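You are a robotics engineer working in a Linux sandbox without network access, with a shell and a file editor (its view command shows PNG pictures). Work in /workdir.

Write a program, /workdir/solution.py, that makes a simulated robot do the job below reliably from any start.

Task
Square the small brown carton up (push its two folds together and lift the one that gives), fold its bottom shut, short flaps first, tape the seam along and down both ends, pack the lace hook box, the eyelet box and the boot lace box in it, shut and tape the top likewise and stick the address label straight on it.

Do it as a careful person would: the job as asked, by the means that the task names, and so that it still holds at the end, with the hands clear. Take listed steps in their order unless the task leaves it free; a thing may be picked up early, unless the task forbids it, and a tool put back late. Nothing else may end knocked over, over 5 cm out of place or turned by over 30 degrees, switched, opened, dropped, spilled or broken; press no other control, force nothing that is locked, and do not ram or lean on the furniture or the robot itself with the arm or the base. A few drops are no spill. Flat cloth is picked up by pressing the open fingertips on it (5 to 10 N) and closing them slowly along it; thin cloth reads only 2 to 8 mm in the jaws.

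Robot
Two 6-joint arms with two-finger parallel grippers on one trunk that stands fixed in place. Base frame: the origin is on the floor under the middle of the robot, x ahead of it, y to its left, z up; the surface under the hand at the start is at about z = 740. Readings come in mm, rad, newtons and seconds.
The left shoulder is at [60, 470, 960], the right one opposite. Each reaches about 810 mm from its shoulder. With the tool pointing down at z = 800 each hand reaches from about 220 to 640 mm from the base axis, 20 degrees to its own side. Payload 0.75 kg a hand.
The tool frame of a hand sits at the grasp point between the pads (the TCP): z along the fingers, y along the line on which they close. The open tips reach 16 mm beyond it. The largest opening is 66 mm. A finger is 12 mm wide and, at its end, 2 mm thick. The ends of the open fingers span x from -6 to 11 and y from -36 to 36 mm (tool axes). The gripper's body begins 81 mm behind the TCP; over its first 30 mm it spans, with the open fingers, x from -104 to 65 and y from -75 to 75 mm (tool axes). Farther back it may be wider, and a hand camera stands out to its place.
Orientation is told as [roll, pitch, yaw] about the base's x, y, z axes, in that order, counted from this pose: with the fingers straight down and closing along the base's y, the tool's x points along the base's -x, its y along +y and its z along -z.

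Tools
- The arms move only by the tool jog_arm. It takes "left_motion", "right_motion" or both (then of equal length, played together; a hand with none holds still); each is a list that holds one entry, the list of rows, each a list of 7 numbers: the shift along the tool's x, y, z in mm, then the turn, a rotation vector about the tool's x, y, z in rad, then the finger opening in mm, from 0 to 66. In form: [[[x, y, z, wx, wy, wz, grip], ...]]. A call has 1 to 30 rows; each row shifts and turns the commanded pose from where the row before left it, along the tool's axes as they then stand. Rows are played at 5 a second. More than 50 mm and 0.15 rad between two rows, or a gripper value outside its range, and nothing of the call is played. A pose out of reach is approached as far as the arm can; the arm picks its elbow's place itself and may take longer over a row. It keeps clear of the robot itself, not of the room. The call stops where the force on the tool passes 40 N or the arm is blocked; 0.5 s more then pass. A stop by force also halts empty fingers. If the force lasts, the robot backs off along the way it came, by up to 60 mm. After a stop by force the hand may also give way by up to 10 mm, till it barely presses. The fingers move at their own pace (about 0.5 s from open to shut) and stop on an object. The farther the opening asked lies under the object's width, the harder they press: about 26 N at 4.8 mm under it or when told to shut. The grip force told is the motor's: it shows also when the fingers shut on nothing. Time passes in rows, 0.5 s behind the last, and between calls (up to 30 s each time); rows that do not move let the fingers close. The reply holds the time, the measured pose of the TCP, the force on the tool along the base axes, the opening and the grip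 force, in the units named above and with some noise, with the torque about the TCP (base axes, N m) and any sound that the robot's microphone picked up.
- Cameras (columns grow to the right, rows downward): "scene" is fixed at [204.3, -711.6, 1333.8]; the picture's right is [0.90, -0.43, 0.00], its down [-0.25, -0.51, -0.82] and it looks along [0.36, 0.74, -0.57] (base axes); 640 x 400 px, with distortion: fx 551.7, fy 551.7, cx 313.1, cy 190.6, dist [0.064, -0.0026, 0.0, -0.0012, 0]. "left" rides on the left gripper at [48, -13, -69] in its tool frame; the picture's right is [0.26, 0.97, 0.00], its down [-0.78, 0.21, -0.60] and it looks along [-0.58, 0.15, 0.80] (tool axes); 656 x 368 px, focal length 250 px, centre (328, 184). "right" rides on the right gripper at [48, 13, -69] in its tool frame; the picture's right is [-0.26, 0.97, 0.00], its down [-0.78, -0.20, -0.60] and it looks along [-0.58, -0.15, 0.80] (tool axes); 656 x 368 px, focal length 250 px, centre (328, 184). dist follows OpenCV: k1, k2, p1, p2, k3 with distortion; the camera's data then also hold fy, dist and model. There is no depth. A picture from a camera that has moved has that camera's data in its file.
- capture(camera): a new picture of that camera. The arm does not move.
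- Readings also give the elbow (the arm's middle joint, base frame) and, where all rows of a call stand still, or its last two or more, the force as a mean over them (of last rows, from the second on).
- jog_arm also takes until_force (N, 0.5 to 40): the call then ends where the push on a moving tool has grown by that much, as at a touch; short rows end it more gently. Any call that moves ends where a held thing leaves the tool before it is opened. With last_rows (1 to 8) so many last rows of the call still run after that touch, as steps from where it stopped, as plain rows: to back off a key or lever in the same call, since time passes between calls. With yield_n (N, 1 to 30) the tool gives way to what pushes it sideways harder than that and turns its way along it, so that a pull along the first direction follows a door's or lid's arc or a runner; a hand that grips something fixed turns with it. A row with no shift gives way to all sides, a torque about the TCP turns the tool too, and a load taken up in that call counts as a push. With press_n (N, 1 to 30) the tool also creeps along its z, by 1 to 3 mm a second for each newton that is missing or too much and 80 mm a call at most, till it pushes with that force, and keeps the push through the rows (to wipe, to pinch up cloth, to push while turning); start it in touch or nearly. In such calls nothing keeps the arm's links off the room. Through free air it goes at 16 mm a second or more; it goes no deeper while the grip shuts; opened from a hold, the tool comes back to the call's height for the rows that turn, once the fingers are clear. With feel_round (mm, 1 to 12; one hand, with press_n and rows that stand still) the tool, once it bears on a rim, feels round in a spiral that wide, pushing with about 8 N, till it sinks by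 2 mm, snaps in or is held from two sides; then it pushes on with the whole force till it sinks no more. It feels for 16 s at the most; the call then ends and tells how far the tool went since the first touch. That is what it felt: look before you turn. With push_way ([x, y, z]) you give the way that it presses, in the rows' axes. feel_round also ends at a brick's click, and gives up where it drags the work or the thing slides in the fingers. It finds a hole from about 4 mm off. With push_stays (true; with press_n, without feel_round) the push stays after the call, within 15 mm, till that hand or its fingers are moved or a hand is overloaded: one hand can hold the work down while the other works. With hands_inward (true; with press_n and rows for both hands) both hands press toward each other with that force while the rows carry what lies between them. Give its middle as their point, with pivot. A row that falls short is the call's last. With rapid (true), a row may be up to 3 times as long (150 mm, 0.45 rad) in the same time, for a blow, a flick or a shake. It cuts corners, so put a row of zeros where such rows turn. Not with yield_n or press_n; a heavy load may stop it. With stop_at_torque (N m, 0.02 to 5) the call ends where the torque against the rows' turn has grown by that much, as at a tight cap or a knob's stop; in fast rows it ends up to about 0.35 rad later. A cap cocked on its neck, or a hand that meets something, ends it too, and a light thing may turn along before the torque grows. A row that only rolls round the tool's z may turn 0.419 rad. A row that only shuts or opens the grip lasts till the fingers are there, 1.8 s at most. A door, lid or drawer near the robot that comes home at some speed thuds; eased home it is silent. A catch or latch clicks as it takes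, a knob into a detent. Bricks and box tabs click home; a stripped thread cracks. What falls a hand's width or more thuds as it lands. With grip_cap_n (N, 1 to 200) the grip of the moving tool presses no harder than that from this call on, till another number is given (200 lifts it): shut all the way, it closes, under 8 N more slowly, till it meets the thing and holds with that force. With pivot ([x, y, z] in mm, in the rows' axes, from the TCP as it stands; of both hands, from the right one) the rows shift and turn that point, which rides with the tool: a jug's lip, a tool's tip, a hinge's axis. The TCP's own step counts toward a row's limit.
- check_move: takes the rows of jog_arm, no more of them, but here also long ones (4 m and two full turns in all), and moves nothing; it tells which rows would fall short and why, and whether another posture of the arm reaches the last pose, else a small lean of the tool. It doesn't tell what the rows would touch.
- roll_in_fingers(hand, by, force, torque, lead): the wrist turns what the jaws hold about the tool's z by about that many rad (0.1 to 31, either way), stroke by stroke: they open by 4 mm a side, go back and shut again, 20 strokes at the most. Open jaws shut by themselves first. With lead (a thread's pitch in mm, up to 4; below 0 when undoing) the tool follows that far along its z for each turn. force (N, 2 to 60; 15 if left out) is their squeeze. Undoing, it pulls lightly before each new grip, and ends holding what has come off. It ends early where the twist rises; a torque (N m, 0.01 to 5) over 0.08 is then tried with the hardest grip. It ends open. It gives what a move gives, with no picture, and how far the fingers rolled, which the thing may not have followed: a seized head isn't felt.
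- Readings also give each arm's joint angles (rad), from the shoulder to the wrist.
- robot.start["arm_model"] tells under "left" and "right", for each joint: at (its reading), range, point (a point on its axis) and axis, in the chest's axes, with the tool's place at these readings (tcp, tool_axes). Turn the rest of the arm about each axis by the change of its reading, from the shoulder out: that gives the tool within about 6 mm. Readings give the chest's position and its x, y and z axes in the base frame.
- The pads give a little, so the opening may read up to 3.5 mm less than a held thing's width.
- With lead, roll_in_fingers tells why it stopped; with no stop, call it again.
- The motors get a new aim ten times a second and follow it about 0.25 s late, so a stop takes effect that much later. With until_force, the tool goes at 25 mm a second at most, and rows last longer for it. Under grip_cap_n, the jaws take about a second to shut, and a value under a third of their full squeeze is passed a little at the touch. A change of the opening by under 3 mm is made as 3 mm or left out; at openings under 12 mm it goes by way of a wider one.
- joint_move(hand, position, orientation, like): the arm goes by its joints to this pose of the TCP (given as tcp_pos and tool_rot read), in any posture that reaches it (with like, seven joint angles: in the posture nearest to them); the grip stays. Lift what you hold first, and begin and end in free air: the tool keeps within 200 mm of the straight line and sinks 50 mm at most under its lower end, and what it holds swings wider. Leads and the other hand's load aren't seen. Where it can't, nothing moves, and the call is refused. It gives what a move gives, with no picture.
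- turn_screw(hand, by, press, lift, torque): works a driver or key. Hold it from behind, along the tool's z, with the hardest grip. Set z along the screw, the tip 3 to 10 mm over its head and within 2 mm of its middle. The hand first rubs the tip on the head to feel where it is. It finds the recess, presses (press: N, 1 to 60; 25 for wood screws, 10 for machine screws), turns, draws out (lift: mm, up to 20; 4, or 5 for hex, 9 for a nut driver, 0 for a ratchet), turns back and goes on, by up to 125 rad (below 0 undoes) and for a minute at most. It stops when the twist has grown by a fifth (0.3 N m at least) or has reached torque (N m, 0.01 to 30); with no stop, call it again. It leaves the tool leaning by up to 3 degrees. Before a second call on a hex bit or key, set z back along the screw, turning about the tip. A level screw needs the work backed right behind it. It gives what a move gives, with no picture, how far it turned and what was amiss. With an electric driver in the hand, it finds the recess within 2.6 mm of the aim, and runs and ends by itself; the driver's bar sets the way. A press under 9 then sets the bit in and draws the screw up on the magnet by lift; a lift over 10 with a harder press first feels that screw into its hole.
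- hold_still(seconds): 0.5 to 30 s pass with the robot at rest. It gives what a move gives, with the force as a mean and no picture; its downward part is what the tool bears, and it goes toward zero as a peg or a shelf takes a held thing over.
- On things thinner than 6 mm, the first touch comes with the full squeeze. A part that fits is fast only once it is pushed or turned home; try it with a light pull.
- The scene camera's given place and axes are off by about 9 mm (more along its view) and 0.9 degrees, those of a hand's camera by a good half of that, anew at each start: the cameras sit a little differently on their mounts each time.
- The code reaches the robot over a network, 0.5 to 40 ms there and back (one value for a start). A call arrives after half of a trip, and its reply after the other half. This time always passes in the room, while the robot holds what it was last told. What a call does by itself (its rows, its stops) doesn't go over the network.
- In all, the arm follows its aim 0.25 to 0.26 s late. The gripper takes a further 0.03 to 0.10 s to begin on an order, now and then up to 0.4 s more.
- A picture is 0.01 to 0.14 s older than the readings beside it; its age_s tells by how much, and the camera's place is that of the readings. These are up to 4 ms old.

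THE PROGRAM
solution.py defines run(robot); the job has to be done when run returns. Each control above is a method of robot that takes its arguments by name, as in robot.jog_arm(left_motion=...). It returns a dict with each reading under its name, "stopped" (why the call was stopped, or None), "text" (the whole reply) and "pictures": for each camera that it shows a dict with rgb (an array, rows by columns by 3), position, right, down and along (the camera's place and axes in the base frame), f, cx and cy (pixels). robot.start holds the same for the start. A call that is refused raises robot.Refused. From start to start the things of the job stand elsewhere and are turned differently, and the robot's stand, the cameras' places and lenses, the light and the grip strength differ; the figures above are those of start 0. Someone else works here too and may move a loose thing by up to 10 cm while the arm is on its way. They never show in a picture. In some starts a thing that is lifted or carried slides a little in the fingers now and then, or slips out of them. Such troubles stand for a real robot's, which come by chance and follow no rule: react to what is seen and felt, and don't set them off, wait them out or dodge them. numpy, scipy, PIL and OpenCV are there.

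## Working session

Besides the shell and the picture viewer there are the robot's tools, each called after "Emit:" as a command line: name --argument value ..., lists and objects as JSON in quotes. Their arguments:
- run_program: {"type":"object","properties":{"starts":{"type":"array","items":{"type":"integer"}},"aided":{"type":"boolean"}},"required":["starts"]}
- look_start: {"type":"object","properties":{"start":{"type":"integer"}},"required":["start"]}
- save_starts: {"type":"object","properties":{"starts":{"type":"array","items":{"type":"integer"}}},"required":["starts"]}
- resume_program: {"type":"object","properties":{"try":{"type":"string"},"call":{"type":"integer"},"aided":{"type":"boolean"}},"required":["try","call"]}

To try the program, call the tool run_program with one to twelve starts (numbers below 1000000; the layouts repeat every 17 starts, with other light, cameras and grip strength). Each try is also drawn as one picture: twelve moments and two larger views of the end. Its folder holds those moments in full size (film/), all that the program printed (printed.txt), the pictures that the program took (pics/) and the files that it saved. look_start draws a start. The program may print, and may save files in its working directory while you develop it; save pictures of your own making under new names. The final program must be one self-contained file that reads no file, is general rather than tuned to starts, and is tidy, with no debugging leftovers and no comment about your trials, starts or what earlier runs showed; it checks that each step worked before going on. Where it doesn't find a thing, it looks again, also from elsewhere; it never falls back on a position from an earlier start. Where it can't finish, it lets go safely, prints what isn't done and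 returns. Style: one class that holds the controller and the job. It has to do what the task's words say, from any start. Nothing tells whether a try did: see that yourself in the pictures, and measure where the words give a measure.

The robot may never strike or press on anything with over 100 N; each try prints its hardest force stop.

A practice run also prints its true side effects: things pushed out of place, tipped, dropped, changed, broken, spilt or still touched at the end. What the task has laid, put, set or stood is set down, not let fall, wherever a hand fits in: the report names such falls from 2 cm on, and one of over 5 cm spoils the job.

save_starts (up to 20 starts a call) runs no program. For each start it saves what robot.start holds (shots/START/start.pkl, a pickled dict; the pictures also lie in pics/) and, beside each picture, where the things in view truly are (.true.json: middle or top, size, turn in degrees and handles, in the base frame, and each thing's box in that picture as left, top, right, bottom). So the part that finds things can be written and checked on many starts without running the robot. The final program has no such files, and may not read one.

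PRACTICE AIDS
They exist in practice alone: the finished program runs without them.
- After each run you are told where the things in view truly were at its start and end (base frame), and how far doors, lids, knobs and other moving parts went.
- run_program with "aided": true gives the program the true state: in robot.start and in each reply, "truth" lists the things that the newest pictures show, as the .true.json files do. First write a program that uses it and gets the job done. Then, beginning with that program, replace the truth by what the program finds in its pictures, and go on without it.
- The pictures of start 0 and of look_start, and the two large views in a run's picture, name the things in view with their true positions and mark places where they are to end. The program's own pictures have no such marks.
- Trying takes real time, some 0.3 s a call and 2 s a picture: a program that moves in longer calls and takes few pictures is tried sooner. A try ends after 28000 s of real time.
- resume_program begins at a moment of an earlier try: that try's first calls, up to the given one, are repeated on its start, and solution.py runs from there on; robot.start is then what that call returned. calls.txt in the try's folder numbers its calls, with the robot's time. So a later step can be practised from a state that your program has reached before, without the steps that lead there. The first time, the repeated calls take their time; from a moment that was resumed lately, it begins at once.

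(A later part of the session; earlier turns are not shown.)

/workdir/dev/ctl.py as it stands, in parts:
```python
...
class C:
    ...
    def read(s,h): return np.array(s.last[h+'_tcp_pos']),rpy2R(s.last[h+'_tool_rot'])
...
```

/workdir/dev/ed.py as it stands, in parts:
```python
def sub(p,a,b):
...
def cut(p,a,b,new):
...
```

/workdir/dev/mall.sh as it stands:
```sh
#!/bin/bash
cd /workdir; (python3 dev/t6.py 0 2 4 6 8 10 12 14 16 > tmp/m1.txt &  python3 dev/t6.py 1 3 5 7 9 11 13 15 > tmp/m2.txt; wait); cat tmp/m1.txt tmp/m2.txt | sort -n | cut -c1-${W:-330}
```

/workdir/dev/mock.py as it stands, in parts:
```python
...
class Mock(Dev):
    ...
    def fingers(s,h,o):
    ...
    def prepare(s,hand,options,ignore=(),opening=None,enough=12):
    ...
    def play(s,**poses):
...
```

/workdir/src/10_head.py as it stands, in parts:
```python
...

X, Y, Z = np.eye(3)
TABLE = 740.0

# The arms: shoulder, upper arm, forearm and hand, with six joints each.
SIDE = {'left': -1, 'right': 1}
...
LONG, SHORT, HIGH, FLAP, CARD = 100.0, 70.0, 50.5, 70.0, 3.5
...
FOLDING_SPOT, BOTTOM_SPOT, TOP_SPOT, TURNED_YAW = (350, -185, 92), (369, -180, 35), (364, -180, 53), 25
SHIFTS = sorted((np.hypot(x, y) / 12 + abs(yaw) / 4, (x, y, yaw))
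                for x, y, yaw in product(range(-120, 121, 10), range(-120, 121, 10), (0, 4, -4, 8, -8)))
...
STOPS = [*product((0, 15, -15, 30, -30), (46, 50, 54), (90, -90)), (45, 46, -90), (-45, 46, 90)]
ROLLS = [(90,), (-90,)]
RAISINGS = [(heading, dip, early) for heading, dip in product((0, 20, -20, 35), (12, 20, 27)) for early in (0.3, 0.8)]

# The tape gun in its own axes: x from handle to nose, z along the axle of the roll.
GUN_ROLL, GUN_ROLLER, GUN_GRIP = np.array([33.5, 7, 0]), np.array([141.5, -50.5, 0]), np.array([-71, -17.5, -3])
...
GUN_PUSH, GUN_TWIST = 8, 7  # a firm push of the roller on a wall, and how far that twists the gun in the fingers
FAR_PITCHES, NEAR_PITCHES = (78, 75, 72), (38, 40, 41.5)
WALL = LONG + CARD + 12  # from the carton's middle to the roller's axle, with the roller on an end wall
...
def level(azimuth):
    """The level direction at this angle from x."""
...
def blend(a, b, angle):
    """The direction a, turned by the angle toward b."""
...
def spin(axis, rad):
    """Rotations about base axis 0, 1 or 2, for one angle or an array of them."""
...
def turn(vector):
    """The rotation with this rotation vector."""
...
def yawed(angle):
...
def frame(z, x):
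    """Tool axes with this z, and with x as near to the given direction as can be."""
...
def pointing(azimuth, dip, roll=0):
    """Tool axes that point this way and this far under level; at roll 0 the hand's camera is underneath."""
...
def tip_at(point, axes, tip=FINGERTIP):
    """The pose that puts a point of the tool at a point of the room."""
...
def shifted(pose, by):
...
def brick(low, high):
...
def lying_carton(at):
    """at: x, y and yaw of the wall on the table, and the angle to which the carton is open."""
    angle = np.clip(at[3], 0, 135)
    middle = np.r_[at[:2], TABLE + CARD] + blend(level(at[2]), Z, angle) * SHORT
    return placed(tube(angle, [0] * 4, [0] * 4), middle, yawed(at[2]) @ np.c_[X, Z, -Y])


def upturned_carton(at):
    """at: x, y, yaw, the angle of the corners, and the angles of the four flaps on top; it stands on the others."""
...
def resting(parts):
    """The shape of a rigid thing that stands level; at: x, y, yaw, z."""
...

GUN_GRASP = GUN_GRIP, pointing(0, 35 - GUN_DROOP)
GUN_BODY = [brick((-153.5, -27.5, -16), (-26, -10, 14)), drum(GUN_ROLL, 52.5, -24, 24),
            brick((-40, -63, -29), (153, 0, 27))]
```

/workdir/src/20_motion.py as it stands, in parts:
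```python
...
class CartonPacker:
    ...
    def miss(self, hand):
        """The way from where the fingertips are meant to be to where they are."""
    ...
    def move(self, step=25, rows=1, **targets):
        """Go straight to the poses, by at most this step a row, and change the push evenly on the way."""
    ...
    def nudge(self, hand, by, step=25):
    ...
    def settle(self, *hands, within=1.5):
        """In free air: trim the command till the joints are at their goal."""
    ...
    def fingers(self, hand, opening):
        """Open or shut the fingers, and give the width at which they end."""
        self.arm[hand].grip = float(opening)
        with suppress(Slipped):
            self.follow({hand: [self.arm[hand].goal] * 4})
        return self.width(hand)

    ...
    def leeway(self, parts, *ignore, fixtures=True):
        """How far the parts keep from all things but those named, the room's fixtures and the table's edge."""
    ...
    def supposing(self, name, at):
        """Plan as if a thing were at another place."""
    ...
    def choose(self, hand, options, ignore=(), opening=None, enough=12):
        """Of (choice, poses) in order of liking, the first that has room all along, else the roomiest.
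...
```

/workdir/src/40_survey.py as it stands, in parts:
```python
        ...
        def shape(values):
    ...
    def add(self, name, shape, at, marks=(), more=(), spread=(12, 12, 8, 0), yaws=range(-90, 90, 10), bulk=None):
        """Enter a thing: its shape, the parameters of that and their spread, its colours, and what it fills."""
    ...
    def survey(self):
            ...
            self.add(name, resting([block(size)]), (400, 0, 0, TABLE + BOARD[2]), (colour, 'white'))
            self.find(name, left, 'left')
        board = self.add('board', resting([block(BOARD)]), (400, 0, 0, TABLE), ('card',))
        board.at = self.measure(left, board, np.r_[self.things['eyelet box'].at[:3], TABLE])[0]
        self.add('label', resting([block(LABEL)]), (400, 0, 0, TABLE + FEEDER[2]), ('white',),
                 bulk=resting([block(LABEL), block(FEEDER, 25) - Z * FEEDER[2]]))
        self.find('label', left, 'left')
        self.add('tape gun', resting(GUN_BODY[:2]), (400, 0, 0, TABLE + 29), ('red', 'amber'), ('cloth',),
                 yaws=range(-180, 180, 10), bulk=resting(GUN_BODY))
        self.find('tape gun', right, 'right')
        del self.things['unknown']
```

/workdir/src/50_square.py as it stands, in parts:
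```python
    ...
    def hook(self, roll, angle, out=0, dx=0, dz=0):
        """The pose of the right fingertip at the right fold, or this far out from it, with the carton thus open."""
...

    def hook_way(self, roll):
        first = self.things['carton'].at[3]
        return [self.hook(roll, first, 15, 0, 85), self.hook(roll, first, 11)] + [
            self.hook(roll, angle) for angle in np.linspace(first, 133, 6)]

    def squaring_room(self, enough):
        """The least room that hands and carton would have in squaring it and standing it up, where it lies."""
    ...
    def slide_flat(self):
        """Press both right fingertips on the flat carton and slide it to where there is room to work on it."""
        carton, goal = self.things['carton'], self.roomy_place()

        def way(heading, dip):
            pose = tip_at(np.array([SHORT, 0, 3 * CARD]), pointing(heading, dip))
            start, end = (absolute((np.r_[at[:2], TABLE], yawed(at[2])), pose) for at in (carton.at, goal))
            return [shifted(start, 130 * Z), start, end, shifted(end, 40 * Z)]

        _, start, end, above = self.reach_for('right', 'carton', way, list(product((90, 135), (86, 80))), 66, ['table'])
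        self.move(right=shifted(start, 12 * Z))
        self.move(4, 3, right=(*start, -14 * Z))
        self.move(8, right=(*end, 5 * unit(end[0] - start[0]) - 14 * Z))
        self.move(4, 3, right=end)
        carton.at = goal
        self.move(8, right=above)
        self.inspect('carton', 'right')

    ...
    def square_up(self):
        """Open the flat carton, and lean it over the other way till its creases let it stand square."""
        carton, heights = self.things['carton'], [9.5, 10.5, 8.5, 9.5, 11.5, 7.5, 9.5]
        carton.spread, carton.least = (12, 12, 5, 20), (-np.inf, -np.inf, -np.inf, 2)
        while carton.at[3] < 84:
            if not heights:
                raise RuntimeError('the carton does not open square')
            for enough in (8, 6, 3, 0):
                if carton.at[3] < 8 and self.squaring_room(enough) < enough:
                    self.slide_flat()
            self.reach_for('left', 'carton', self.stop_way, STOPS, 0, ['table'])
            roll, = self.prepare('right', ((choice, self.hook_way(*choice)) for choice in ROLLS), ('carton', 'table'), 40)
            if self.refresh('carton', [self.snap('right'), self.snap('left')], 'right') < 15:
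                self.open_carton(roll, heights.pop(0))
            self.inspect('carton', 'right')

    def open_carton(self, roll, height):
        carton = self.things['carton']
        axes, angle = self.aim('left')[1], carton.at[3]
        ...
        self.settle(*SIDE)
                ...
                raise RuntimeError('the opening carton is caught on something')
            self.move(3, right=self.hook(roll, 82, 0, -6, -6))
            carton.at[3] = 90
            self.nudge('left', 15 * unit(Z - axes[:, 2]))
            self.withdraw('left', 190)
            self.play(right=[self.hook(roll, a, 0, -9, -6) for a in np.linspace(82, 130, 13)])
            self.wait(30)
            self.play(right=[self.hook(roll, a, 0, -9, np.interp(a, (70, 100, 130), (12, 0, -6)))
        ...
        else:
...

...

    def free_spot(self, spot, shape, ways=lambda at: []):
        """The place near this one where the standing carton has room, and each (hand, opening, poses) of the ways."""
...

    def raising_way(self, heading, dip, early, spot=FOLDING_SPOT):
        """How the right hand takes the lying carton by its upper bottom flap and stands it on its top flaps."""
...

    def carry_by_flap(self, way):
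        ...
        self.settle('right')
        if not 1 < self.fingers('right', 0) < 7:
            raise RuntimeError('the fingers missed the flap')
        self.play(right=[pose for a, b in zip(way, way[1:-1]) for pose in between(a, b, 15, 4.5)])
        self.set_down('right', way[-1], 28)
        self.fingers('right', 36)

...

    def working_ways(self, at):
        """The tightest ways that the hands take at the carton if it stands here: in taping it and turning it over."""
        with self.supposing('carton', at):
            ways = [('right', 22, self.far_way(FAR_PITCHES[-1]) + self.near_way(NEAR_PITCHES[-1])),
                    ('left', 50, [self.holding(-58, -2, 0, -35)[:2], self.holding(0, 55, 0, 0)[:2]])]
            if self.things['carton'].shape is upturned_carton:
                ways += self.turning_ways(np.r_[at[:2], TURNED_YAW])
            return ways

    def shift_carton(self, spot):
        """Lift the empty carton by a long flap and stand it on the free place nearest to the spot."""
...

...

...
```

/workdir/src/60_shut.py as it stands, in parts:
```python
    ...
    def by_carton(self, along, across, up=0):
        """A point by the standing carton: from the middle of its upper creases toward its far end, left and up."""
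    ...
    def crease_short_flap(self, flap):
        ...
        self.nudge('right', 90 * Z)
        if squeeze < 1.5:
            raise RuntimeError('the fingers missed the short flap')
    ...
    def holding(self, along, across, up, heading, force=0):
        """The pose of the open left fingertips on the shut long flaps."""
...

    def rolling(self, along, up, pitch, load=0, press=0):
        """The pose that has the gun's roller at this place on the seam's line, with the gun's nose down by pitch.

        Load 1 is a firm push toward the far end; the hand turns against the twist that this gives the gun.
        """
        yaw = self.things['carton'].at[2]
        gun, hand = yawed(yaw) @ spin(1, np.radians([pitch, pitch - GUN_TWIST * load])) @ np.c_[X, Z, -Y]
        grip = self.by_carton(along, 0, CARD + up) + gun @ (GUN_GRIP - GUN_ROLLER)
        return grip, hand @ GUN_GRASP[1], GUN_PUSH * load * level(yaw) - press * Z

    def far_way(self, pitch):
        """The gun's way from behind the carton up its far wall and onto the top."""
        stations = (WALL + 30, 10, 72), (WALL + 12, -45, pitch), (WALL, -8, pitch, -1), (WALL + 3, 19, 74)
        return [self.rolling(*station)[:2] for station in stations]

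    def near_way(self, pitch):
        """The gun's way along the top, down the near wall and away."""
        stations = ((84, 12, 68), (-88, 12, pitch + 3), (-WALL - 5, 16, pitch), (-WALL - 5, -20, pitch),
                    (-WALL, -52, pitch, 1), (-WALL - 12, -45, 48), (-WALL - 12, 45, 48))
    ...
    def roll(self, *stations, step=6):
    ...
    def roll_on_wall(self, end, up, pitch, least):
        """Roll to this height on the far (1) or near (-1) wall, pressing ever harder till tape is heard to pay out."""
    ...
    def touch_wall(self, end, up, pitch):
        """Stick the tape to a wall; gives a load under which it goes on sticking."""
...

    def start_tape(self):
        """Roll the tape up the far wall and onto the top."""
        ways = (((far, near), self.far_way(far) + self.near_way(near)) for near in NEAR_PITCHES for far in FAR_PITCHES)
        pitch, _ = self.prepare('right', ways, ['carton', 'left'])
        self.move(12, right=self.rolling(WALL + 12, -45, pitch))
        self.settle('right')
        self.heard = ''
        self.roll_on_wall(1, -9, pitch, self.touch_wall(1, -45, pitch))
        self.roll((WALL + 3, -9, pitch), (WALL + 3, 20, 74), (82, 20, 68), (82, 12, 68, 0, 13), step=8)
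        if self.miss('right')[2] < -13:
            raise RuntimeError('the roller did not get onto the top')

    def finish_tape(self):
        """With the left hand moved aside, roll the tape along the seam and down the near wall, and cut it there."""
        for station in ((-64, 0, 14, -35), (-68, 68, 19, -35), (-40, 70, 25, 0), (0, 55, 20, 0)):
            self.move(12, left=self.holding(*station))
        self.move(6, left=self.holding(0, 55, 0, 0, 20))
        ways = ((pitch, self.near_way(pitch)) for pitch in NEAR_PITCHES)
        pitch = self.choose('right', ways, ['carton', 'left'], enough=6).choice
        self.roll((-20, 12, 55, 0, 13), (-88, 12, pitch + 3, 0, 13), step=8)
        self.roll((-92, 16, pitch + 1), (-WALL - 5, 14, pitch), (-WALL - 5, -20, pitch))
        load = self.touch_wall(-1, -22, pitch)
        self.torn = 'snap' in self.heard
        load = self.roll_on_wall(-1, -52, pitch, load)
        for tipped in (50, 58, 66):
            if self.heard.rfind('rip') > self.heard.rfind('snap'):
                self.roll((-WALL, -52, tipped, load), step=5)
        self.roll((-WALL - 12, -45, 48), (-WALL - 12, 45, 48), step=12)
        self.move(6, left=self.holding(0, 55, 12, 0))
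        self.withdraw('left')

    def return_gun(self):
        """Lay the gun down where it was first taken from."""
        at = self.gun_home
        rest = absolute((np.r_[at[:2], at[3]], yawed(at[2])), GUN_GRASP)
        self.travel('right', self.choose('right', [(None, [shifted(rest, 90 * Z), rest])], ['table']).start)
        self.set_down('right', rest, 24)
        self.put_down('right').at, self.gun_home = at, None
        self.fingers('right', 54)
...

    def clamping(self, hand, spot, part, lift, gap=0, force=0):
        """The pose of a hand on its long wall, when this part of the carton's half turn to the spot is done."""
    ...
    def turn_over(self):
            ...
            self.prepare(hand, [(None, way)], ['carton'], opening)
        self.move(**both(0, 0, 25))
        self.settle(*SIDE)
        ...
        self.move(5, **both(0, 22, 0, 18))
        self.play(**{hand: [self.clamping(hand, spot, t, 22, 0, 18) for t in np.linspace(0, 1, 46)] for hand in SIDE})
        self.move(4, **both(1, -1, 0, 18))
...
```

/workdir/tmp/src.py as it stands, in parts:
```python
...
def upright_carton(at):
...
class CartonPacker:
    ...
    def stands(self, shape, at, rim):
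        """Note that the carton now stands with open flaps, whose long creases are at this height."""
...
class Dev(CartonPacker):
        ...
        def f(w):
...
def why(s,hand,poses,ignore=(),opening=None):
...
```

```bash
cd /workdir && cp -r src tmp/src_088 && cat > tmp/e.py <<'EOF'
exec(open('/workdir/dev/ed.py').read())
sub('src/20_motion.py', "[self.arm[hand].goal] * 4})", "[self.arm[hand].goal] * 7})")
sub('src/40_survey.py', "yaws=range(-180, 180, 10), bulk=resting(GUN_BODY))", "yaws=range(-60, 61, 10), bulk=resting(GUN_BODY))")
sub('src/10_head.py', "FAR_PITCHES, NEAR_PITCHES = (78, 75, 72), (38, 40, 41.5)",
 "FAR_STARTS = (78, -45), (75, -45), (72, -45), (69, -36)  # the gun's pitch, and the roller's height from the top\nNEAR_PITCHES = 38, 40, 41.5")
# squaring
sub('src/50_square.py', """            self.move(3, right=self.hook(roll, 82, 0, -6, -6))
""", """            self.move(3, 4, right=self.leaning(roll, 81))
""")
sub('src/50_square.py', """            self.play(right=[self.hook(roll, a, 0, -9, -6) for a in np.linspace(82, 130, 13)])
""", """            self.play(right=[self.leaning(roll, a) for a in np.linspace(82, 134, 13)])
""")
sub('src/50_square.py', """    def hook_way(self, roll):""", """    def leaning(self, roll, angle):
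        \"\"\"The same, bearing down on the fold, so that the carton does not slide while it is leant over.\"\"\"
        return (*self.hook(roll, angle, np.interp(angle, (108, 134), (-8, -1))), -np.interp(angle, (100, 125), (7, 0)) * Z)

    def hook_way(self, roll):""")
sub('src/50_square.py', """                if carton.at[3] < 8 and self.squaring_room(enough) < enough:""", """                if carton.at[3] < 60 and self.squaring_room(enough) < enough:""")
sub('src/50_square.py', "return [shifted(start, 130 * Z), start, end, shifted(end, 40 * Z)]", "return [shifted(start, 170 * Z), start, end, shifted(end, 140 * Z)]")
sub('src/50_square.py', """        self.move(right=shifted(start, 12 * Z))
""", """        self.move(15, right=shifted(start, 12 * Z))
""")
sub('src/50_square.py', """        if not 1 < self.fingers('right', 0) < 7:
            raise""", """        if not 1 < self.fingers('right', 0) < 7:
            self.fingers('right', 44)
            self.nudge('right', -65 * way[0][1][:, 2], 12)
            raise""")
cut('src/50_square.py', "    def free_spot(", "    def raising_way(", '''    def free_spot(self, spot, shape, needs=lambda at: []):
        """The place near this one where the standing carton has room, and a way for each (hand, opening, ways)."""
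        best, found = -np.inf, None
        for cost, shift in SHIFTS:
            at = np.r_[np.add(spot, shift), 90, np.zeros(4)]
            if 10 - cost > best:
                room = min(10, self.leeway(shape(at), 'carton') - 5)
                for hand, opening, ways in needs(at) if room - cost > best else []:
                    if room - cost > best:
                        room = min(room, self.choose(hand, ways, ('carton', *SIDE), opening, room).room)
                if room > -3 and room - cost > best:
                    best, found = room - cost, at
        if found is None:
            raise RuntimeError('there is no free place for the carton')
        return found

''')
cut('src/50_square.py', "    def working_ways(", "    def shift_carton(", '''    def working_ways(self, at):
        """The tightest ways that the hands take at the carton if it stands here: in taping it and clamping it."""
        with self.supposing('carton', at):
            needs = [('right', 22, [(None, self.far_way(*FAR_STARTS[2]) + self.near_way(NEAR_PITCHES[-1]))]),
                     ('left', 50, [(None, [self.holding(-58, -2, 0, -35)[:2], self.holding(0, 55, 0, 0)[:2]])])]
            if self.things['carton'].shape is upturned_carton:
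                needs += self.turning_ways(np.r_[at[:2], TURNED_YAW], 0.15)
            return needs

''')
# flaps
sub('src/60_shut.py', "if squeeze < 1.5:", "if squeeze < 0.7:")
cut('src/60_shut.py', "    def rolling(", "    def near_way(", '''    def rolling(self, along, up, pitch, load=0, press=0):
        """The pose that has the gun's roller at this place on the seam's line, with the gun's nose down by pitch.

        Load 1 is a firm push toward the far end, press a force downward; the hand turns against the twist that
        they give the gun in the fingers.
        """
        yaw, lever = self.things['carton'].at[2], spin(1, np.radians(pitch)) @ UPRIGHT @ (GUN_ROLLER - GUN_GRIP)
        twist = GUN_TWIST * (load + press / GUN_PUSH * lever[0] / lever[2])
        axes = yawed(yaw) @ spin(1, np.radians(pitch - twist)) @ UPRIGHT @ GUN_GRASP[1]
        return self.by_carton(along, 0, CARD + up) - yawed(yaw) @ lever, axes, GUN_PUSH * load * level(yaw) - press * Z

    def far_way(self, pitch, up):
        """The gun's way from behind the carton up its far wall and onto the top."""
        stations = (WALL + 28, 10, 64), (WALL + 12, up, pitch), (WALL, -9, pitch - 6, -1), (WALL + 3, 20, 64)
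        return [self.rolling(*station)[:2] for station in stations]

''')
sub('src/60_shut.py', "stations = ((84, 12, 68), (-88, 12, pitch + 3), (-WALL - 5, 16, pitch), (-WALL - 5, -20, pitch),",
 "stations = ((80, 12, 62), (-88, 12, pitch + 3), (-WALL - 8, 16, pitch), (-WALL - 8, -20, pitch),")
cut('src/60_shut.py', "    def start_tape(", "        load = self.touch_wall(-1, -22, pitch)", '''    def start_tape(self):
        """Roll the tape up the far wall and onto the top."""
        carton = self.things['carton']
        ways = ((far, self.far_way(*far) + self.near_way(near)) for far in FAR_STARTS for near in NEAR_PITCHES)
        pitch, up = self.prepare('right', ways, ['carton', 'left'], enough=8)
        self.move(12, right=self.rolling(WALL + 12, up, pitch))
        self.settle('right')
        self.heard = ''
        self.roll_on_wall(1, -9, pitch - 6, self.touch_wall(1, up, pitch))
        along = level(carton.at[2])
        carton.at[:2] += along[:2] * np.clip(self.miss('right') @ along, -15, 0)
        self.roll((WALL + 4, -9, pitch - 6), (WALL + 4, 20, 64), (79, 20, 62), (79, 12, 62, 0, 11), step=8)
        if self.miss('right')[2] < -13:
            raise RuntimeError('the roller did not get onto the top')

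    def round_near_edge(self, pitch):
        """Take the roller over the top's near edge; it stays high if the carton has been drawn along."""
        carton = self.things['carton']
        for _ in range(3):
            self.roll((-WALL - 8, 14, pitch), (-WALL - 8, -6, pitch))
            if self.miss('right')[2] < 9:
                return self.roll((-WALL - 6, -20, pitch))
            self.roll((-WALL - 8, 12, pitch))
            carton.at[:2] -= 12 * level(carton.at[2])[:2]
        raise RuntimeError('the roller did not get past the edge')

    def finish_tape(self):
        """With the left hand moved aside, roll the tape along the seam and down the near wall, and cut it there."""
        for station in ((-64, 0, 14, -35), (-68, 68, 19, -35), (-40, 70, 25, 0), (0, 55, 20, 0)):
            self.move(12, left=self.holding(*station))
        self.move(6, left=self.holding(0, 55, 0, 0, 13))
        ways = ((pitch, self.near_way(pitch)) for pitch in NEAR_PITCHES)
        pitch = self.choose('right', ways, ['carton', 'left'], enough=6).choice
        self.roll((-20, 12, 52, 0, 11), (-88, 12, pitch + 3, 0, 10), step=8)
        self.roll((-92, 16, pitch + 1))
        self.move(6, 3, left=self.holding(0, 55, 0, 0, 20))
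        self.round_near_edge(pitch)
''')
sub('src/10_head.py', "GUN_GRASP = GUN_GRIP,", "UPRIGHT = np.c_[X, Z, -Y]\nGUN_GRASP = GUN_GRIP,")
sub('src/10_head.py', "yawed(at[2]) @ np.c_[X, Z, -Y])", "yawed(at[2]) @ UPRIGHT)")
sub('src/10_head.py', "UPRIGHT = np.c_[X, Z, -Y]\nGUN_GRASP = GUN_GRIP,", "GUN_GRASP = GUN_GRIP,")
sub('src/10_head.py', "X, Y, Z = np.eye(3)\n", "X, Y, Z = np.eye(3)\nUPRIGHT = np.c_[X, Z, -Y]\n")
# turning
cut('src/60_shut.py', "    def clamping(", "        self.move(**both(0, 0, 25))", '''    def clamping(self, hand, spot, roll, part, lift, gap=0, force=0):
        """The pose of a hand on its long wall, when this part of the carton's half turn to the spot is done."""
        at = self.things['carton'].at
        yaw = at[2] + (spot[2] - at[2]) * part - 12 * np.sin(np.pi * part)
        inward = level(yaw + 90 * SIDE[hand])
        turned = turn(180 * part * level(yaw - 90))
        low = (brick((-LONG - CARD, 0, -FLAP - 36), (LONG + CARD, 0, 68.5)) @ (turned @ yawed(yaw)).T)[:, 2].min()
        middle = np.r_[at[:2] + (spot[:2] - at[:2]) * part, TABLE - low + lift]
        if hand == 'left':
            axes = pointing(yaw - 90, 10, roll)
        else:
            up = turn(roll * inward) @ turned[:, 2]
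            axes = frame(blend(inward, -up, 10 - 20 * part), up)
        return (*tip_at(middle - inward * (SHORT + CARD + gap + 5 * abs(axes[:, 0] @ inward)), axes), force * inward)

    def turning_ways(self, spot, part=1):
        """For each hand, its opening and the ways in which it could do this part of the half turn."""
        def way(hand, roll):
            pose = partial(self.clamping, hand, spot, roll)
            turning = [pose(t, 22) for t in np.linspace(0, part, int(8 * part) + 1)]
            return [shifted(pose(0, 0, 25), 60 * Z), pose(0, 0, 25), *turning] + [pose(1, 0, 20)] * (part == 1)

        return [(hand, opening, [(roll, way(hand, roll)) for roll in rolls])
                for hand, opening, rolls in (('right', 56, CLAMP_ROLLS), ('left', 0, [0]))]

    def turn_over(self):
        """Clamp the carton between both hands and turn it end over end; the shut left fingers are its pivot."""
        spot = self.free_spot((*self.things['carton'].at[:2], TURNED_YAW), upright_carton, self.turning_ways)
        pose = {hand: partial(self.clamping, hand, spot, self.prepare(hand, ways, ['carton'], opening))
                for hand, opening, ways in self.turning_ways(spot)}

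        def both(*where):
            return {hand: pose[hand](*where) for hand in SIDE}

''')
sub('src/60_shut.py', "[self.clamping(hand, spot, t, 22, 0, 18) for t", "[pose[hand](t, 22, 0, 18) for t")
sub('src/10_head.py', "ROLLS = [(90,), (-90,)]\n", "ROLLS = [(90,), (-90,)]\nCLAMP_ROLLS = 0, 30, -30, 55, -55\n")
EOF
python3 tmp/e.py; cat dev/ed.py; cat dev/t6.py; sed -n 1,60p dev/mock.py
```

```text
def sub(p,a,b):
    p='/workdir/'+p; s=open(p).read(); assert a in s,(p,a); open(p,'w').write(s.replace(a,b))
def cut(p,a,b,new):
    p='/workdir/'+p; s=open(p).read(); i=s.index(a); j=s.index(b,i) if b else len(s); open(p,'w').write(s[:i]+new+s[j:])
exec(open('/workdir/dev/mock.py').read())
for i in map(int,sys.argv[1:]) if sys.argv[1:] else range(17):
    s=Mock(i); t=time.time(); c=s.things['carton']; a0=c.at.copy()
    try:
        s.square_up(); s.rooms.append(f'drag{(c.at-a0)[:2].round()}')
        s.stand_up(); s.start_short_flaps(); s.crease_short_flaps(); s.shift_carton(BOTTOM_SPOT); s.rooms.append(f"B{(s.things['carton'].at[:3]-BOTTOM_SPOT).round()}"); s.shut_and_tape(); s.turn_over(); s.rooms.append(f"U{(s.things['carton'].at[:3]).round()}"); s.shift_carton(TOP_SPOT); s.rooms.append(f"T{(s.things['carton'].at[:3]-TOP_SPOT).round()}")
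        for n in GOODS: s.pack(n)
        s.shut_and_tape(); s.stick_label(); r='ok'
    except Exception as e:
        r=str(e)+' @'+'>'.join(f.name for f in traceback.extract_tb(e.__traceback__)[1:4]) if isinstance(e,RuntimeError) else traceback.format_exc()[-700:]
    print(i,r,*s.rooms,f"{s.reply['time']:.0f}s cpu{time.time()-t:.0f}",flush=True)
# kinematic stand-in for the robot: follows rows exactly, pictures are not real
import pickle,sys,os,numpy as np,glob
os.makedirs('/workdir/tmp/mock',exist_ok=True); os.chdir('/workdir/tmp/mock')
src=''.join(open(f).read() for f in sorted(glob.glob('/workdir/src/[1-8]*.py'))+['/workdir/dev/harness.py']); open('/workdir/tmp/src.py','w').write(src)
exec(compile(src,'/workdir/tmp/src.py','exec'),globals())
sys.path.insert(0,'/workdir/dev'); from lay import L
GUN={0:(494,-461,18),1:(461,-486,11),2:(503,-582,-22),3:(447,-604,14),4:(402,-541,23),5:(472,-548,-10),6:(474,-525,-26),7:(470,-480,0),8:(476,-513,5),9:(497,-546,-19),10:(513,-496,-18),11:(448,-430,0),12:(498,-529,0),13:(453,-481,3),14:(441,-512,3),15:(470,-547,-18),16:(452,-581,-11)}
FEED={5:(486,167,-101),7:(540,200,-90),16:(540,200,-90)}
class Robot:
    class Refused(Exception): pass
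    def __init__(r,i): r.start=pickle.load(open(f'/workdir/shots/{i}/start.pkl','rb')); r.t=0
class Mock(Dev):
    def __init__(s,i):
        super().__init__(Robot(i)); T=L[i]; s.out=open(f'log{i}.txt','w',buffering=1); s.nominal['scene']=(s.robot.start['pictures']['scene']['position'],None); s.rooms=[]
        c=T['small brown carton']; s.add('carton',lying_carton,(*c['centre'][:2],c['yaw'],2),('card',))
        for n,(col,size) in GOODS.items(): s.add(n,resting([block(size)]),(*T[n]['centre'][:2],wrap(T[n]['yaw']+90,180),749),(col,))
        b=T['goods board']['centre'][:2] if 'goods board' in T else T['eyelet box']['centre'][:2]
        s.add('board',resting([block(BOARD)]),(*b,s.things['eyelet box'].at[2],TABLE),('card',))
        f=(*T['label feeder']['centre'][:2],T['label feeder']['yaw']) if 'label feeder' in T else FEED[i]; y=f[2]+90
        s.add('label',resting([block(LABEL)]),(*(np.r_[f[:2],0]-25*level(y))[:2],y,815),('white',),bulk=resting([block(LABEL), block(FEEDER, 25) - Z * FEEDER[2]]))
        s.add('tape gun',resting(GUN_BODY[:2]),(*GUN[i],769),('red',),bulk=resting(GUN_BODY))
        for h in SIDE: s.park(h)
    def call(s,control,**k):
        s.n+=1; r=dict(s.reply); r['time']+=0.5+0.2*max([len(v[0]) for a,v in k.items() if a.endswith('motion')]+[0])+k.get('seconds',0)
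        for h,a in s.arm.items():
            p,R=forward(h,a.goal); r[h+'_tcp_pos']=p; r[h+'_tool_rot']=Rotation.from_matrix(R@DOWN).as_euler('xyz'); r[h+'_joint angles']=np.insert(a.goal,2,0); r[h+'_width']=a.grip
        s.heard+='rip'+' snap'*any('tipped' in f.f_locals for f,_ in traceback.walk_stack(sys._getframe())); r['right_grasp_force']=5; s.reply=r; return r
    def snap(s,c): return None
    def measure(s,views,thing,guess): return np.array(guess,float),1
    def align(s,v,c,sh,guess,*a): return np.array(guess,float),1
    def share(s,*a): return 1
    def taped(s): return True
    def fingers(s,h,o):
        super().fingers(h,o); f=sys._getframe(1)
        return o or {'carry_by_flap':3,'fetch_gun':21,'pick':GOODS.get(f.f_locals.get('name'),(0,(0,0)))[1][1]}.get(f.f_code.co_name,0)
    def prepare(s,hand,options,ignore=(),opening=None,enough=12):
        f=sys._getframe(1); f=f.f_back if f.f_code.co_name=='reach_for' else f
        seen=[]; b=s.choose(hand,((seen.append(o) or o) for o in options),ignore,opening,enough)
        if b.room<6: s.rooms.append(f"{f.f_code.co_name}:{hand[0]}{b.room:.0f}({why(s,hand,next((p for c,p in seen if c is getattr(b,'choice',0)),seen[0][1]),ignore,opening)})")
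        if b.room==-np.inf: raise RuntimeError('unreachable '+f.f_code.co_name+hand)
        s.travel(hand,b.start,opening); return b.choice
    def play(s,**poses):
        try: super().play(**poses)
        except RuntimeError:
            for h,w in poses.items():
                P=inverse(h,w,np.sign(s.arm[h].goal[4])); s.log(h,np.degrees(s.arm[h].goal),'\n',np.degrees(P).round()[::max(1,len(P)//6)],np.degrees(P[-1]),w[-1][0],np.linalg.norm(w[-1][0]-200*w[-1][1][:,2]-shoulder(h)))
            raise
```

```bash
cd /workdir && time dev/mall.sh; cat dev/lay.py | head -20
```

```text
0 there is no free place for the carton @turn_over>free_spot drag[-45. -27.] B[0. 0. 4.] 465s cpu63
1 ok drag[-12.   3.] B[0. 0. 0.] U[ 419. -180.   29.] T[0. 0. 0.] 961s cpu14
2 ok drag[ -7. -18.] B[0. 0. 0.] U[ 369. -180.   25.] T[0. 0. 0.] 948s cpu6
3 ok drag[-25.  37.] B[0. 0. 0.] U[ 369. -180.   25.] T[0. 0. 0.] 1008s cpu6
4 ok drag[-11.   1.] B[0. 0. 0.] U[ 369. -230.   25.] T[0. 0. 0.] 999s cpu11
5 ok drag[-0. -1.] B[0. 0. 0.] U[ 369. -210.   25.] T[0. 0. 0.] 903s cpu8
6 ok drag[-6. 27.] B[0. 0. 0.] U[ 369. -180.   25.] T[0. 0. 0.] 983s cpu8
7 ok drag[-10. -30.] B[0. 0. 0.] U[ 419. -180.   29.] T[0. 0. 0.] 1013s cpu15
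8 ok drag[ 0. -1.] B[0. 0. 0.] U[ 369. -180.   25.] T[0. 0. 0.] 999s cpu7
9 ok drag[-18.  20.] B[0. 0. 0.] U[ 369. -180.   25.] T[0. 0. 0.] 1002s cpu6
10 ok drag[ 20. -17.] B[0. 0. 0.] U[ 369. -210.   25.] T[0. 0. 0.] 938s cpu11
11 ok drag[-3.  9.] B[10. 20.  4.] fetch_gun:r0(near@0/9) U[ 409. -140.   29.] T[0. 0. 0.] fetch_gun:r0(near@0/9) 1009s cpu12
12 ok drag[-38. -11.] B[0. 0. 0.] U[ 369. -180.   25.] T[0. 0. 0.] 978s cpu6
13 ok drag[-10. -33.] B[0. 0. 0.] U[ 419. -180.   29.] T[0. 0. 0.] 953s cpu14
14 ok drag[-0. -1.] B[0. 0. 0.] U[ 339. -200.   25.] T[0. 0. 0.] 943s cpu7
15 ok drag[-52.  53.] B[0. 0. 0.] U[ 369. -180.   25.] T[0. 0. 0.] 1018s cpu7
16 there is no free place for the carton @shift_carton>free_spot drag[-67.   6.] 304s cpu25
import json,glob,pickle
L={}
for i in range(17):
    T={}
    for f in glob.glob(f'/workdir/shots/{i}/pics/*.true.json')+glob.glob(f'/workdir/shots/{i}/*.true.json'):
        d=json.load(open(f))
        for t in (d if isinstance(d,list) else d.get('things',[])): T[t['name'].replace('small brown carton ','')]=t
    L[i]=T
if __name__=='__main__':
    for i,T in L.items():
        print(i,' | '.join(f"{k[:5]} {T[k]['centre'][0]:.0f},{T[k]['centre'][1]:.0f},{T[k]['yaw']:.0f}" if k in T else k[:5]+' -' for k in ('small brown carton','goods board','lace hook box','eyelet box','boot lace box','label feeder','red tape gun')))
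    print({k for T in L.values() for k in T})
real	2m26.386s
user	3m48.082s
sys	0m1.074s
```

```bash
cd /workdir && python3 dev/lay.py; cat > dev/t14.py <<'EOF'
exec(open('/workdir/dev/mock.py').read())
L_=int(sys.argv[1]); at=np.r_[[float(x) for x in sys.argv[2:5]],90,90,90,90,90]
s=Mock(L_); ig=('carton',*SIDE); s.stands(upturned_carton,at,911)
for yaw in (17,25,33):
  print('yaw',yaw,'cols x 350..450')
  for y in range(-240,-119,20):
    row=[]
    for x in (350,370,390,410,430,450):
        sp=np.r_[x,y,yaw,90,0,0,0,0]; W=s.turning_ways(sp); b=[s.choose(h,w,ig,o,99) for h,o,w in W]
        row.append('%3.0f/%3.0f(%3s),%3.0f'%(s.leeway(upright_carton(sp),'carton'),max(-99,b[0].room),b[0].choice,max(-99,b[1].room)))
    print(y,' | '.join(row))
for sp in ((370,-180,25),(410,-180,25),(370,-220,25)):
    print(sp,[[why(s,h,p,ig,o) for c,p in w] for h,o,w in s.turning_ways(np.r_[sp])])
EOF
python3 dev/t14.py 0 369 -180 39
```

```text
0 small 475,-49,-81 | goods 344,239,86 | lace  338,154,86 | eyele 344,241,86 | boot  351,325,86 | label 539,206,-82 | red t -
1 small 367,-154,-81 | goods 346,185,-95 | lace  353,270,-95 | eyele 346,183,-95 | boot  338,99,-95 | label 531,174,-81 | red t -
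2 small 422,-148,-95 | goods 365,217,98 | lace  377,133,98 | eyele 365,219,98 | boot  353,303,98 | label 541,87,-82 | red t -
3 small 440,-278,-76 | goods 324,207,88 | lace  321,122,88 | eyele 324,209,88 | boot  326,293,88 | label 558,33,-90 | red t -
4 small 396,-182,-97 | goods 307,98,83 | lace  296,14,83 | eyele 308,100,83 | boot  318,183,83 | label 489,104,-105 | red t -
5 small 405,-157,-93 | goods - | lace  316,203,-86 | eyele 321,117,-86 | boot  327,33,-86 | label - | red t -
6 small 361,-193,-65 | goods 386,282,-85 | lace  379,367,-85 | eyele 386,280,-85 | boot  393,196,-85 | label 560,169,-88 | red t -
7 small 440,-61,-93 | goods 327,233,-87 | lace  322,318,-87 | eyele 327,231,-87 | boot  331,147,-87 | label - | red t -
8 small 395,-104,-88 | goods 327,245,-94 | lace  332,330,-94 | eyele 327,243,-94 | boot  322,160,-94 | label 502,159,-108 | red t -
9 small 448,-231,-125 | goods 327,222,91 | lace  329,137,91 | eyele 327,224,91 | boot  324,308,91 | label 545,160,-110 | red t -
10 small 380,-164,-114 | goods 328,112,-91 | lace  329,197,-91 | eyele 328,110,-91 | boot  327,26,-91 | label 490,201,-79 | red t -
11 small 418,-100,-90 | goods 374,202,87 | lace  369,117,87 | eyele 374,204,86 | boot  379,288,86 | label 548,220,-90 | red t -
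12 small 468,-200,-90 | goods 393,135,-90 | lace  393,220,-90 | eyele 393,133,-90 | boot  393,49,-90 | label 598,120,-90 | red t -
13 small 395,-118,-76 | goods 344,166,-89 | lace  342,251,-89 | eyele 344,164,-89 | boot  345,80,-89 | label 498,232,-94 | red t -
14 small 426,-173,-108 | goods 328,106,91 | lace  329,21,91 | eyele 328,108,91 | boot  327,192,91 | label 548,162,-82 | red t -
15 small 452,-219,-62 | goods 385,229,-87 | lace  380,314,-87 | eyele 385,227,-87 | boot  389,144,-87 | label 558,77,-79 | red t -
16 small 407,-247,-100 | goods 385,16,-77 | lace  366,99,-77 | eyele 385,14,-77 | boot  404,-68,-77 | label - | red t -
{'front bottom flap', 'back wall', 'front top flap', 'left wall', 'back top flap', 'back bottom flap', 'eyelet box', 'goods board', 'right top flap', 'lace hook box', 'small brown carton', 'left top flap', 'inside', 'label feeder', 'address label', 'right wall', 'left bottom flap', 'right bottom flap', 'boot lace box'}
yaw 17 cols x 350..450
-240  47/-19(  0), 11 |  69/-19(  0), 11 |  89/-19(  0), 11 |  94/-32(  0), 11 |  72/-34(  0), 11 |  54/-34(  0), 11
-220  47/-19(  0), 11 |  69/-19(  0), 11 |  89/-19(  0), 11 |  93/-21(  0), 11 |  72/-27(  0), 11 |  53/-29( 55), 11
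-200  47/-19(  0), 11 |  68/-19(  0), 11 |  88/-19(  0), 11 |  94/-19(  0), 11 |  72/-19(  0), 11 |  54/-15(-30), 11
-180  47/-19(  0), 11 |  69/-19(  0), 11 |  89/-19(  0), 11 |  94/-19(  0), 11 |  72/-19(  0), 11 |  54/ -7(-30), 11
-160  47/-19(  0), 11 |  69/-19(  0), 11 |  89/-19(  0), 11 |  93/-19(  0), 11 |  72/-19(  0), 11 |  53/ -6(-30), 11
-140  47/-19(  0), 11 |  68/-19(  0), 11 |  88/-19(  0), 11 |  94/-19(  0), 11 |  72/-19(  0), 11 |  54/ -6(-30), 11
-120  47/-19(  0), 11 |  69/-19(  0), 11 |  89/-19(  0), 11 |  94/-19(  0), 11 |  72/-19(  0), 11 |  54/ -6(-30), 11
yaw 25 cols x 350..450
-240  45/-19(  0), 11 |  65/-22(  0), 11 |  83/-25( 55), 11 |  90/-31( 55), 11 |  70/-30( 55), 11 |  48/-34(  0), 11
-220  44/-19(  0), 11 |  64/-19(  0), 11 |  83/-19(  0), 11 |  90/-21(  0), 11 |  70/-25(-30), 11 |  48/-31(-30), 11
-200  45/-19(  0), 11 |  65/-19(  0), 11 |  83/-19(  0), 11 |  89/-19(  0), 11 |  69/-12(-30), 11 |  48/-16(-30), 11
-180  45/-19(  0), 11 |  65/-19(  0), 11 |  83/-19(  0), 11 |  90/-19(  0), 11 |  70/ -6(-30), 11 |  48/ -6(-30), 11
-160  44/-19(  0), 11 |  64/-19(  0), 11 |  83/-19(  0), 11 |  90/ -8(-30), 11 |  70/ -6(-30), 11 |  48/ -6(-30), 11
-140  45/-19(  0), 11 |  65/-19(  0), 11 |  83/-19(  0), 11 |  89/ -6(-30), 11 |  69/ -6(-30), 11 |  48/ -6(-30), 11
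-120  45/-19(  0), 11 |  65/-19(  0), 11 |  83/-19(  0), 11 |  90/ -6(-30), 11 |  70/ -6(-30), 11 |  48/ -6(-30), 11
yaw 33 cols x 350..450
-240  41/-19(  0),-11 |  60/-24(  0),  8 |  81/-30(  0), 11 |  85/-29( 55), 11 |  66/-34(  0), 11 |  46/-20(-30), 11
-220  43/-19(  0),-11 |  60/-19(  0),  8 |  83/-19(  0), 11 |  85/-17(-30), 11 |  66/-19(-30), 11 |  46/-17(-30), 11
-200  41/-19(  0),-11 |  60/-19(  0),  8 |  81/ -6(-30), 11 |  85/ -9(-30), 11 |  68/-14(-30), 11 |  48/-17(-30), 11
-180  41/-19(  0),-11 |  60/-19(  0),  8 |  81/ -6(-30), 11 |  85/ -6(-30), 11 |  66/ -6(-30), 11 |  46/ -6(-30), 11
-160  43/-19(  0),-11 |  60/-19(  0),  8 |  83/ -6(-30), 11 |  85/ -6(-30), 11 |  66/ -6(-30), 11 |  46/-13(-30), 11
-140  41/-19(  0),-11 |  60/-19(  0),  8 |  81/ -6(-30), 11 |  85/ -6(-30), 11 |  68/ -6(-30), 11 |  48/-15(-30), 11
-120  41/-19(  0),-11 |  60/ -6(-30),  8 |  81/ -6(-30), 11 |  85/ -6(-30), 11 |  66/ -6(-30), 11 |  46/-15(-30), 11
(370, -180, 25) [['tape gun#12/s30@3/40', 'tape gun#12/s30@3/40', 'joint5@39/40', 'tape gun#12/s29@3/40', 'joint4@0/40'], ['base#1/s9@3/19']]
(410, -180, 25) [['tape gun#12/s30@3/40', 'tape gun#12/s30@3/40', 'joint5@39/40', 'tape gun#12/s29@3/40', 'joint4@0/40'], ['base#1/s9@3/19']]
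(370, -220, 25) [['tape gun#12/s30@3/40', 'tape gun#12/s30@3/40', 'joint5@39/40', 'tape gun#12/s29@3/40', 'joint4@0/40'], ['base#1/s9@3/19']]
```

```bash
cd /workdir && sed -i 's/CLAMP_ROLLS = 0, 30, -30, 55, -55/CLAMP_ROLLS = 0, -12, -24, 30, 55/' src/10_head.py && cat > dev/t13.py <<'EOF'
exec(open('/workdir/dev/mock.py').read())
L_=int(sys.argv[1]); s=Mock(L_); print('layout',L_,{k:t.at[:3].round() for k,t in s.things.items() if k in('board','tape gun','label')})
ig=('carton',*SIDE)
for yaw in map(int,sys.argv[2:]):
    print(' yaw',yaw,'cols x 330..430; lee/tape/hold/startR,L')
    for y in range(-280,-179,20):
        row=[]
        for x in (330,350,370,390,410,430):
            at=np.r_[x,y,yaw,90,0,0,0,0]; s.stands(upturned_carton,at,911); W=s.working_ways(at)
            row.append('%3.0f/%3.0f/%3.0f/%3.0f,%3.0f'%(s.leeway(upturned_carton(at),'carton'),*[max(-99,s.choose(h,w,ig,o,99).room) for h,o,w in W]))
        print(' y%4d'%y,' | '.join(row))
    for p in ((369,-240),(390,-260)):
        at=np.r_[p,yaw,90,0,0,0,0]; s.stands(upturned_carton,at,911); print('  why',p,[why(s,h,w[0][1],ig,o) for h,o,w in s.working_ways(at)])
EOF
python3 dev/t13.py 16 15 25 35 45
```

```text
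layout 16 {'board': array([385.,  16.,  13.]), 'label': array([515., 200.,   0.]), 'tape gun': array([ 452., -581.,  -11.])}
 yaw 15 cols x 330..430; lee/tape/hold/startR,L
 y-280  30/-99/-99/ 11, 46 |  48/-99/-99/ 12, 35 |  70/-99/-99/ 16, 23 |  89/-99/-99/  9, 18 |  93/-99/-99/-10, 18 |  73/ 16/-99/-12, 18
 y-260  30/-99/-99/ 28, 46 |  48/-99/-99/ 29, 33 |  69/-99/-99/ 28, 21 |  73/-99/-99/ 12, 18 |  78/-99/-99/  3, 18 |  73/ 30/-99/  7, 18
 y-240  30/-99/-99/ 30, 46 |  45/-99/-99/ 30, 37 |  49/-99/-99/ 30, 27 |  54/-99/-99/ 19, 23 |  58/-99/-99/ 10, 21 |  63/ 45/-99/ 10, 19
 y-220  17/-99/-99/ 30, 46 |  21/-99/-99/ 30, 41 |  26/-99/-99/ 30, 26 |  30/-99/-99/ 30, 17 |  35/-99/-99/ 20, 16 |  41/ 51/-99/ 16, 17
 y-200   1/-99/ 10/ 30, 46 |   6/-99/-99/ 30, 37 |  10/-99/-99/ 30, 23 |  15/-99/-99/ 30, 16 |  19/-99/-99/ 30, 16 |  24/ 18/-99/ 30, 16
 y-180  -4/-99/ 17/ 30, 46 |  -4/-99/ 25/ 30, 34 |  -4/-99/  5/ 30, 21 |  -4/-99/-99/ 30, 16 |   0/-99/-99/ 30, 16 |   4/-99/-99/ 30, 16
  why (369, -240) ['joint5@24/31', 'far@0/7', 'table#0/s29@3/10', 'boot lace box#7/s25@3/8']
  why (390, -260) ['joint5@24/31', 'far@0/7', 'tape gun#12/s30@3/10', 'boot lace box#7/s25@3/8']
 yaw 25 cols x 330..430; lee/tape/hold/startR,L
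 y-280  23/-99/-99/ 22, 20 |  44/-99/-99/  6, 38 |  64/-99/-99/  2, 48 |  73/-99/-99/  5, 33 |  78/ -1/-99/  9, 21 |  70/ 13/-99/ 10, 18
 y-260  23/-99/-99/ 29, 20 |  45/-99/-99/ 10, 38 |  53/-99/-99/ 10, 44 |  56/-99/-99/ 10, 30 |  61/  3/-99/ 10, 20 |  66/ 16/-99/ 10, 18
 y-240  23/-99/-99/ 30, 20 |  28/-99/-99/ 19, 38 |  33/-99/-99/ 10, 45 |  37/-19/-99/ 10, 30 |  42/ 11/-99/ 10, 21 |  47/ 24/-99/ 12, 19
 y-220   1/-99/ -6/ 30, 20 |   6/-99/-99/ 30, 38 |  10/-99/-99/ 24, 50 |  15/ 15/-99/ 22, 38 |  19/ 23/-99/ 23, 24 |  24/ 34/-99/ 27, 18
 y-200  -4/-99/ 12/ 30, 20 |  -4/-99/ 12/ 30, 38 |  -4/-99/ -6/ 30, 51 |  -1/ 30/-99/ 30, 35 |   3/ 37/-99/ 30, 22 |  12/ 41/-99/ 17, 16
 y-180 -12/-99/  2/ 30, 20 | -12/-99/  4/ 30, 38 |  -8/ 18/  8/ 30, 47 |  -5/ 46/  8/ 30, 31 |  -4/ 48/-99/ 26, 19 |   0/ 41/-99/ 12, 16
  why (369, -240) ['joint4@20/31', 'far@0/7', 'table#0/s29@3/10', 'boot lace box#7/s25@3/8']
  why (390, -260) ['joint4@20/31', 'far@0/7', 'table#0/s29@3/10', 'boot lace box#7/s25@3/8']
 yaw 35 cols x 330..430; lee/tape/hold/startR,L
 y-280  20/-99/-99/ 10,  5 |  40/-99/-99/ 10, 11 |  58/-99/-99/ 10, 19 |  64/  8/-99/ 10, 33 |  65/ 32/-99/ 10, 42 |  66/ 31/-99/  7, 30
 y-260  21/-99/-99/ 10,  5 |  32/-99/-99/ 10, 11 |  39/-99/-99/ 10, 19 |  44/ 12/-99/ 10, 33 |  45/ 27/-99/ 12, 41 |  52/ 31/-99/  7, 27
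 y-240  10/-99/-99/ 18,  5 |  12/-99/-99/ 14, 11 |  17/-99/-99/ 17, 19 |  24/  9/-99/ 12, 33 |  26/ 25/-99/ 12, 38 |  30/ 31/-99/  7, 24
 y-220  -4/-99/  2/ 30,  5 |  -4/-99/-99/ 27, 11 |  -0/ -2/-99/ 23, 19 |   5/ 11/-99/ 12, 33 |   6/ 27/-99/  7, 39 |  13/ 31/-99/  6, 27
 y-200 -11/-99/ 26/ 30,  5 |  -8/-99/ 23/ 30, 11 |  -4/  5/  6/ 16, 19 |  -4/ 17/-99/ 10, 33 |  -4/ 32/-99/  7, 46 |  -4/ 31/-99/ -1, 32
 y-180 -12/-99/ 15/ 30,  5 | -12/  7/ 17/ 30, 11 | -12/ 16/ 20/ 12, 19 | -12/ 27/ 22/ 10, 33 | -10/ 40/  3/  7, 44 |  -3/ 27/-99/ -9, 28
  why (369, -240) ['joint4@20/31', 'far@0/7', 'table#0/s29@3/10', 'base#1/s9@3/8']
  why (390, -260) ['self/s20@24/31', 'far@0/7', 'table#0/s29@3/10', 'base#1/s9@3/8']
 yaw 45 cols x 330..430; lee/tape/hold/startR,L
 y-280  24/-99/-99/ 10, -3 |  44/-99/-99/ 10,  5 |  46/ -3/-99/ 10, 10 |  52/ 17/-99/  3, 11 |  58/ 34/-99/-15, 18 |  60/ 24/-99/-99, 17
 y-260  19/-99/-99/ 12, -3 |  25/-99/-99/ 10,  5 |  27/ 10/-99/ 10, 10 |  33/ 30/-99/  7, 11 |  38/ 39/-99/-11, 18 |  40/ 24/-99/-99, 31
 y-240  -0/-99/-99/ 12, -3 |   5/ -4/-99/ 10,  5 |   7/ 24/-99/ 10, 10 |  13/ 39/-99/  7, 11 |  19/ 39/-99/-11, 18 |  21/ 24/-99/-99, 31
 y-220  -4/-99/ -0/ 12, -3 |  -4/  9/-99/ 10,  5 |  -4/ 31/-99/ 10, 10 |  -4/ 47/-99/ -1, 11 |  -1/ 39/-99/-21, 18 |   1/ 24/-99/-99, 31
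 y-200  -6/-99/ 37/ 12, -3 | -12/ 12/ 23/ 10,  5 | -12/ 28/  7/  5, 10 |  -9/ 45/-99/-13, 11 |  -4/ 39/-99/-27, 18 |  -4/ 17/-99/-99, 31
 y-180 -12/  0/ 32/ 12, -3 |  -8/ 14/ 34/ 10,  5 | -12/ 30/ 36/  3, 10 | -12/ 47/ 26/-17, 11 | -12/ 32/  8/-37, 18 |  -9/  1/-99/-99, 31
  why (369, -240) ['joint4@20/31', 'far@0/7', 'table#0/s29@3/11', 'base#1/s9@3/8']
  why (390, -260) ['joint4@30/31', 'far@0/7', 'joint4@0/11', 'base#1/s9@3/8']
```

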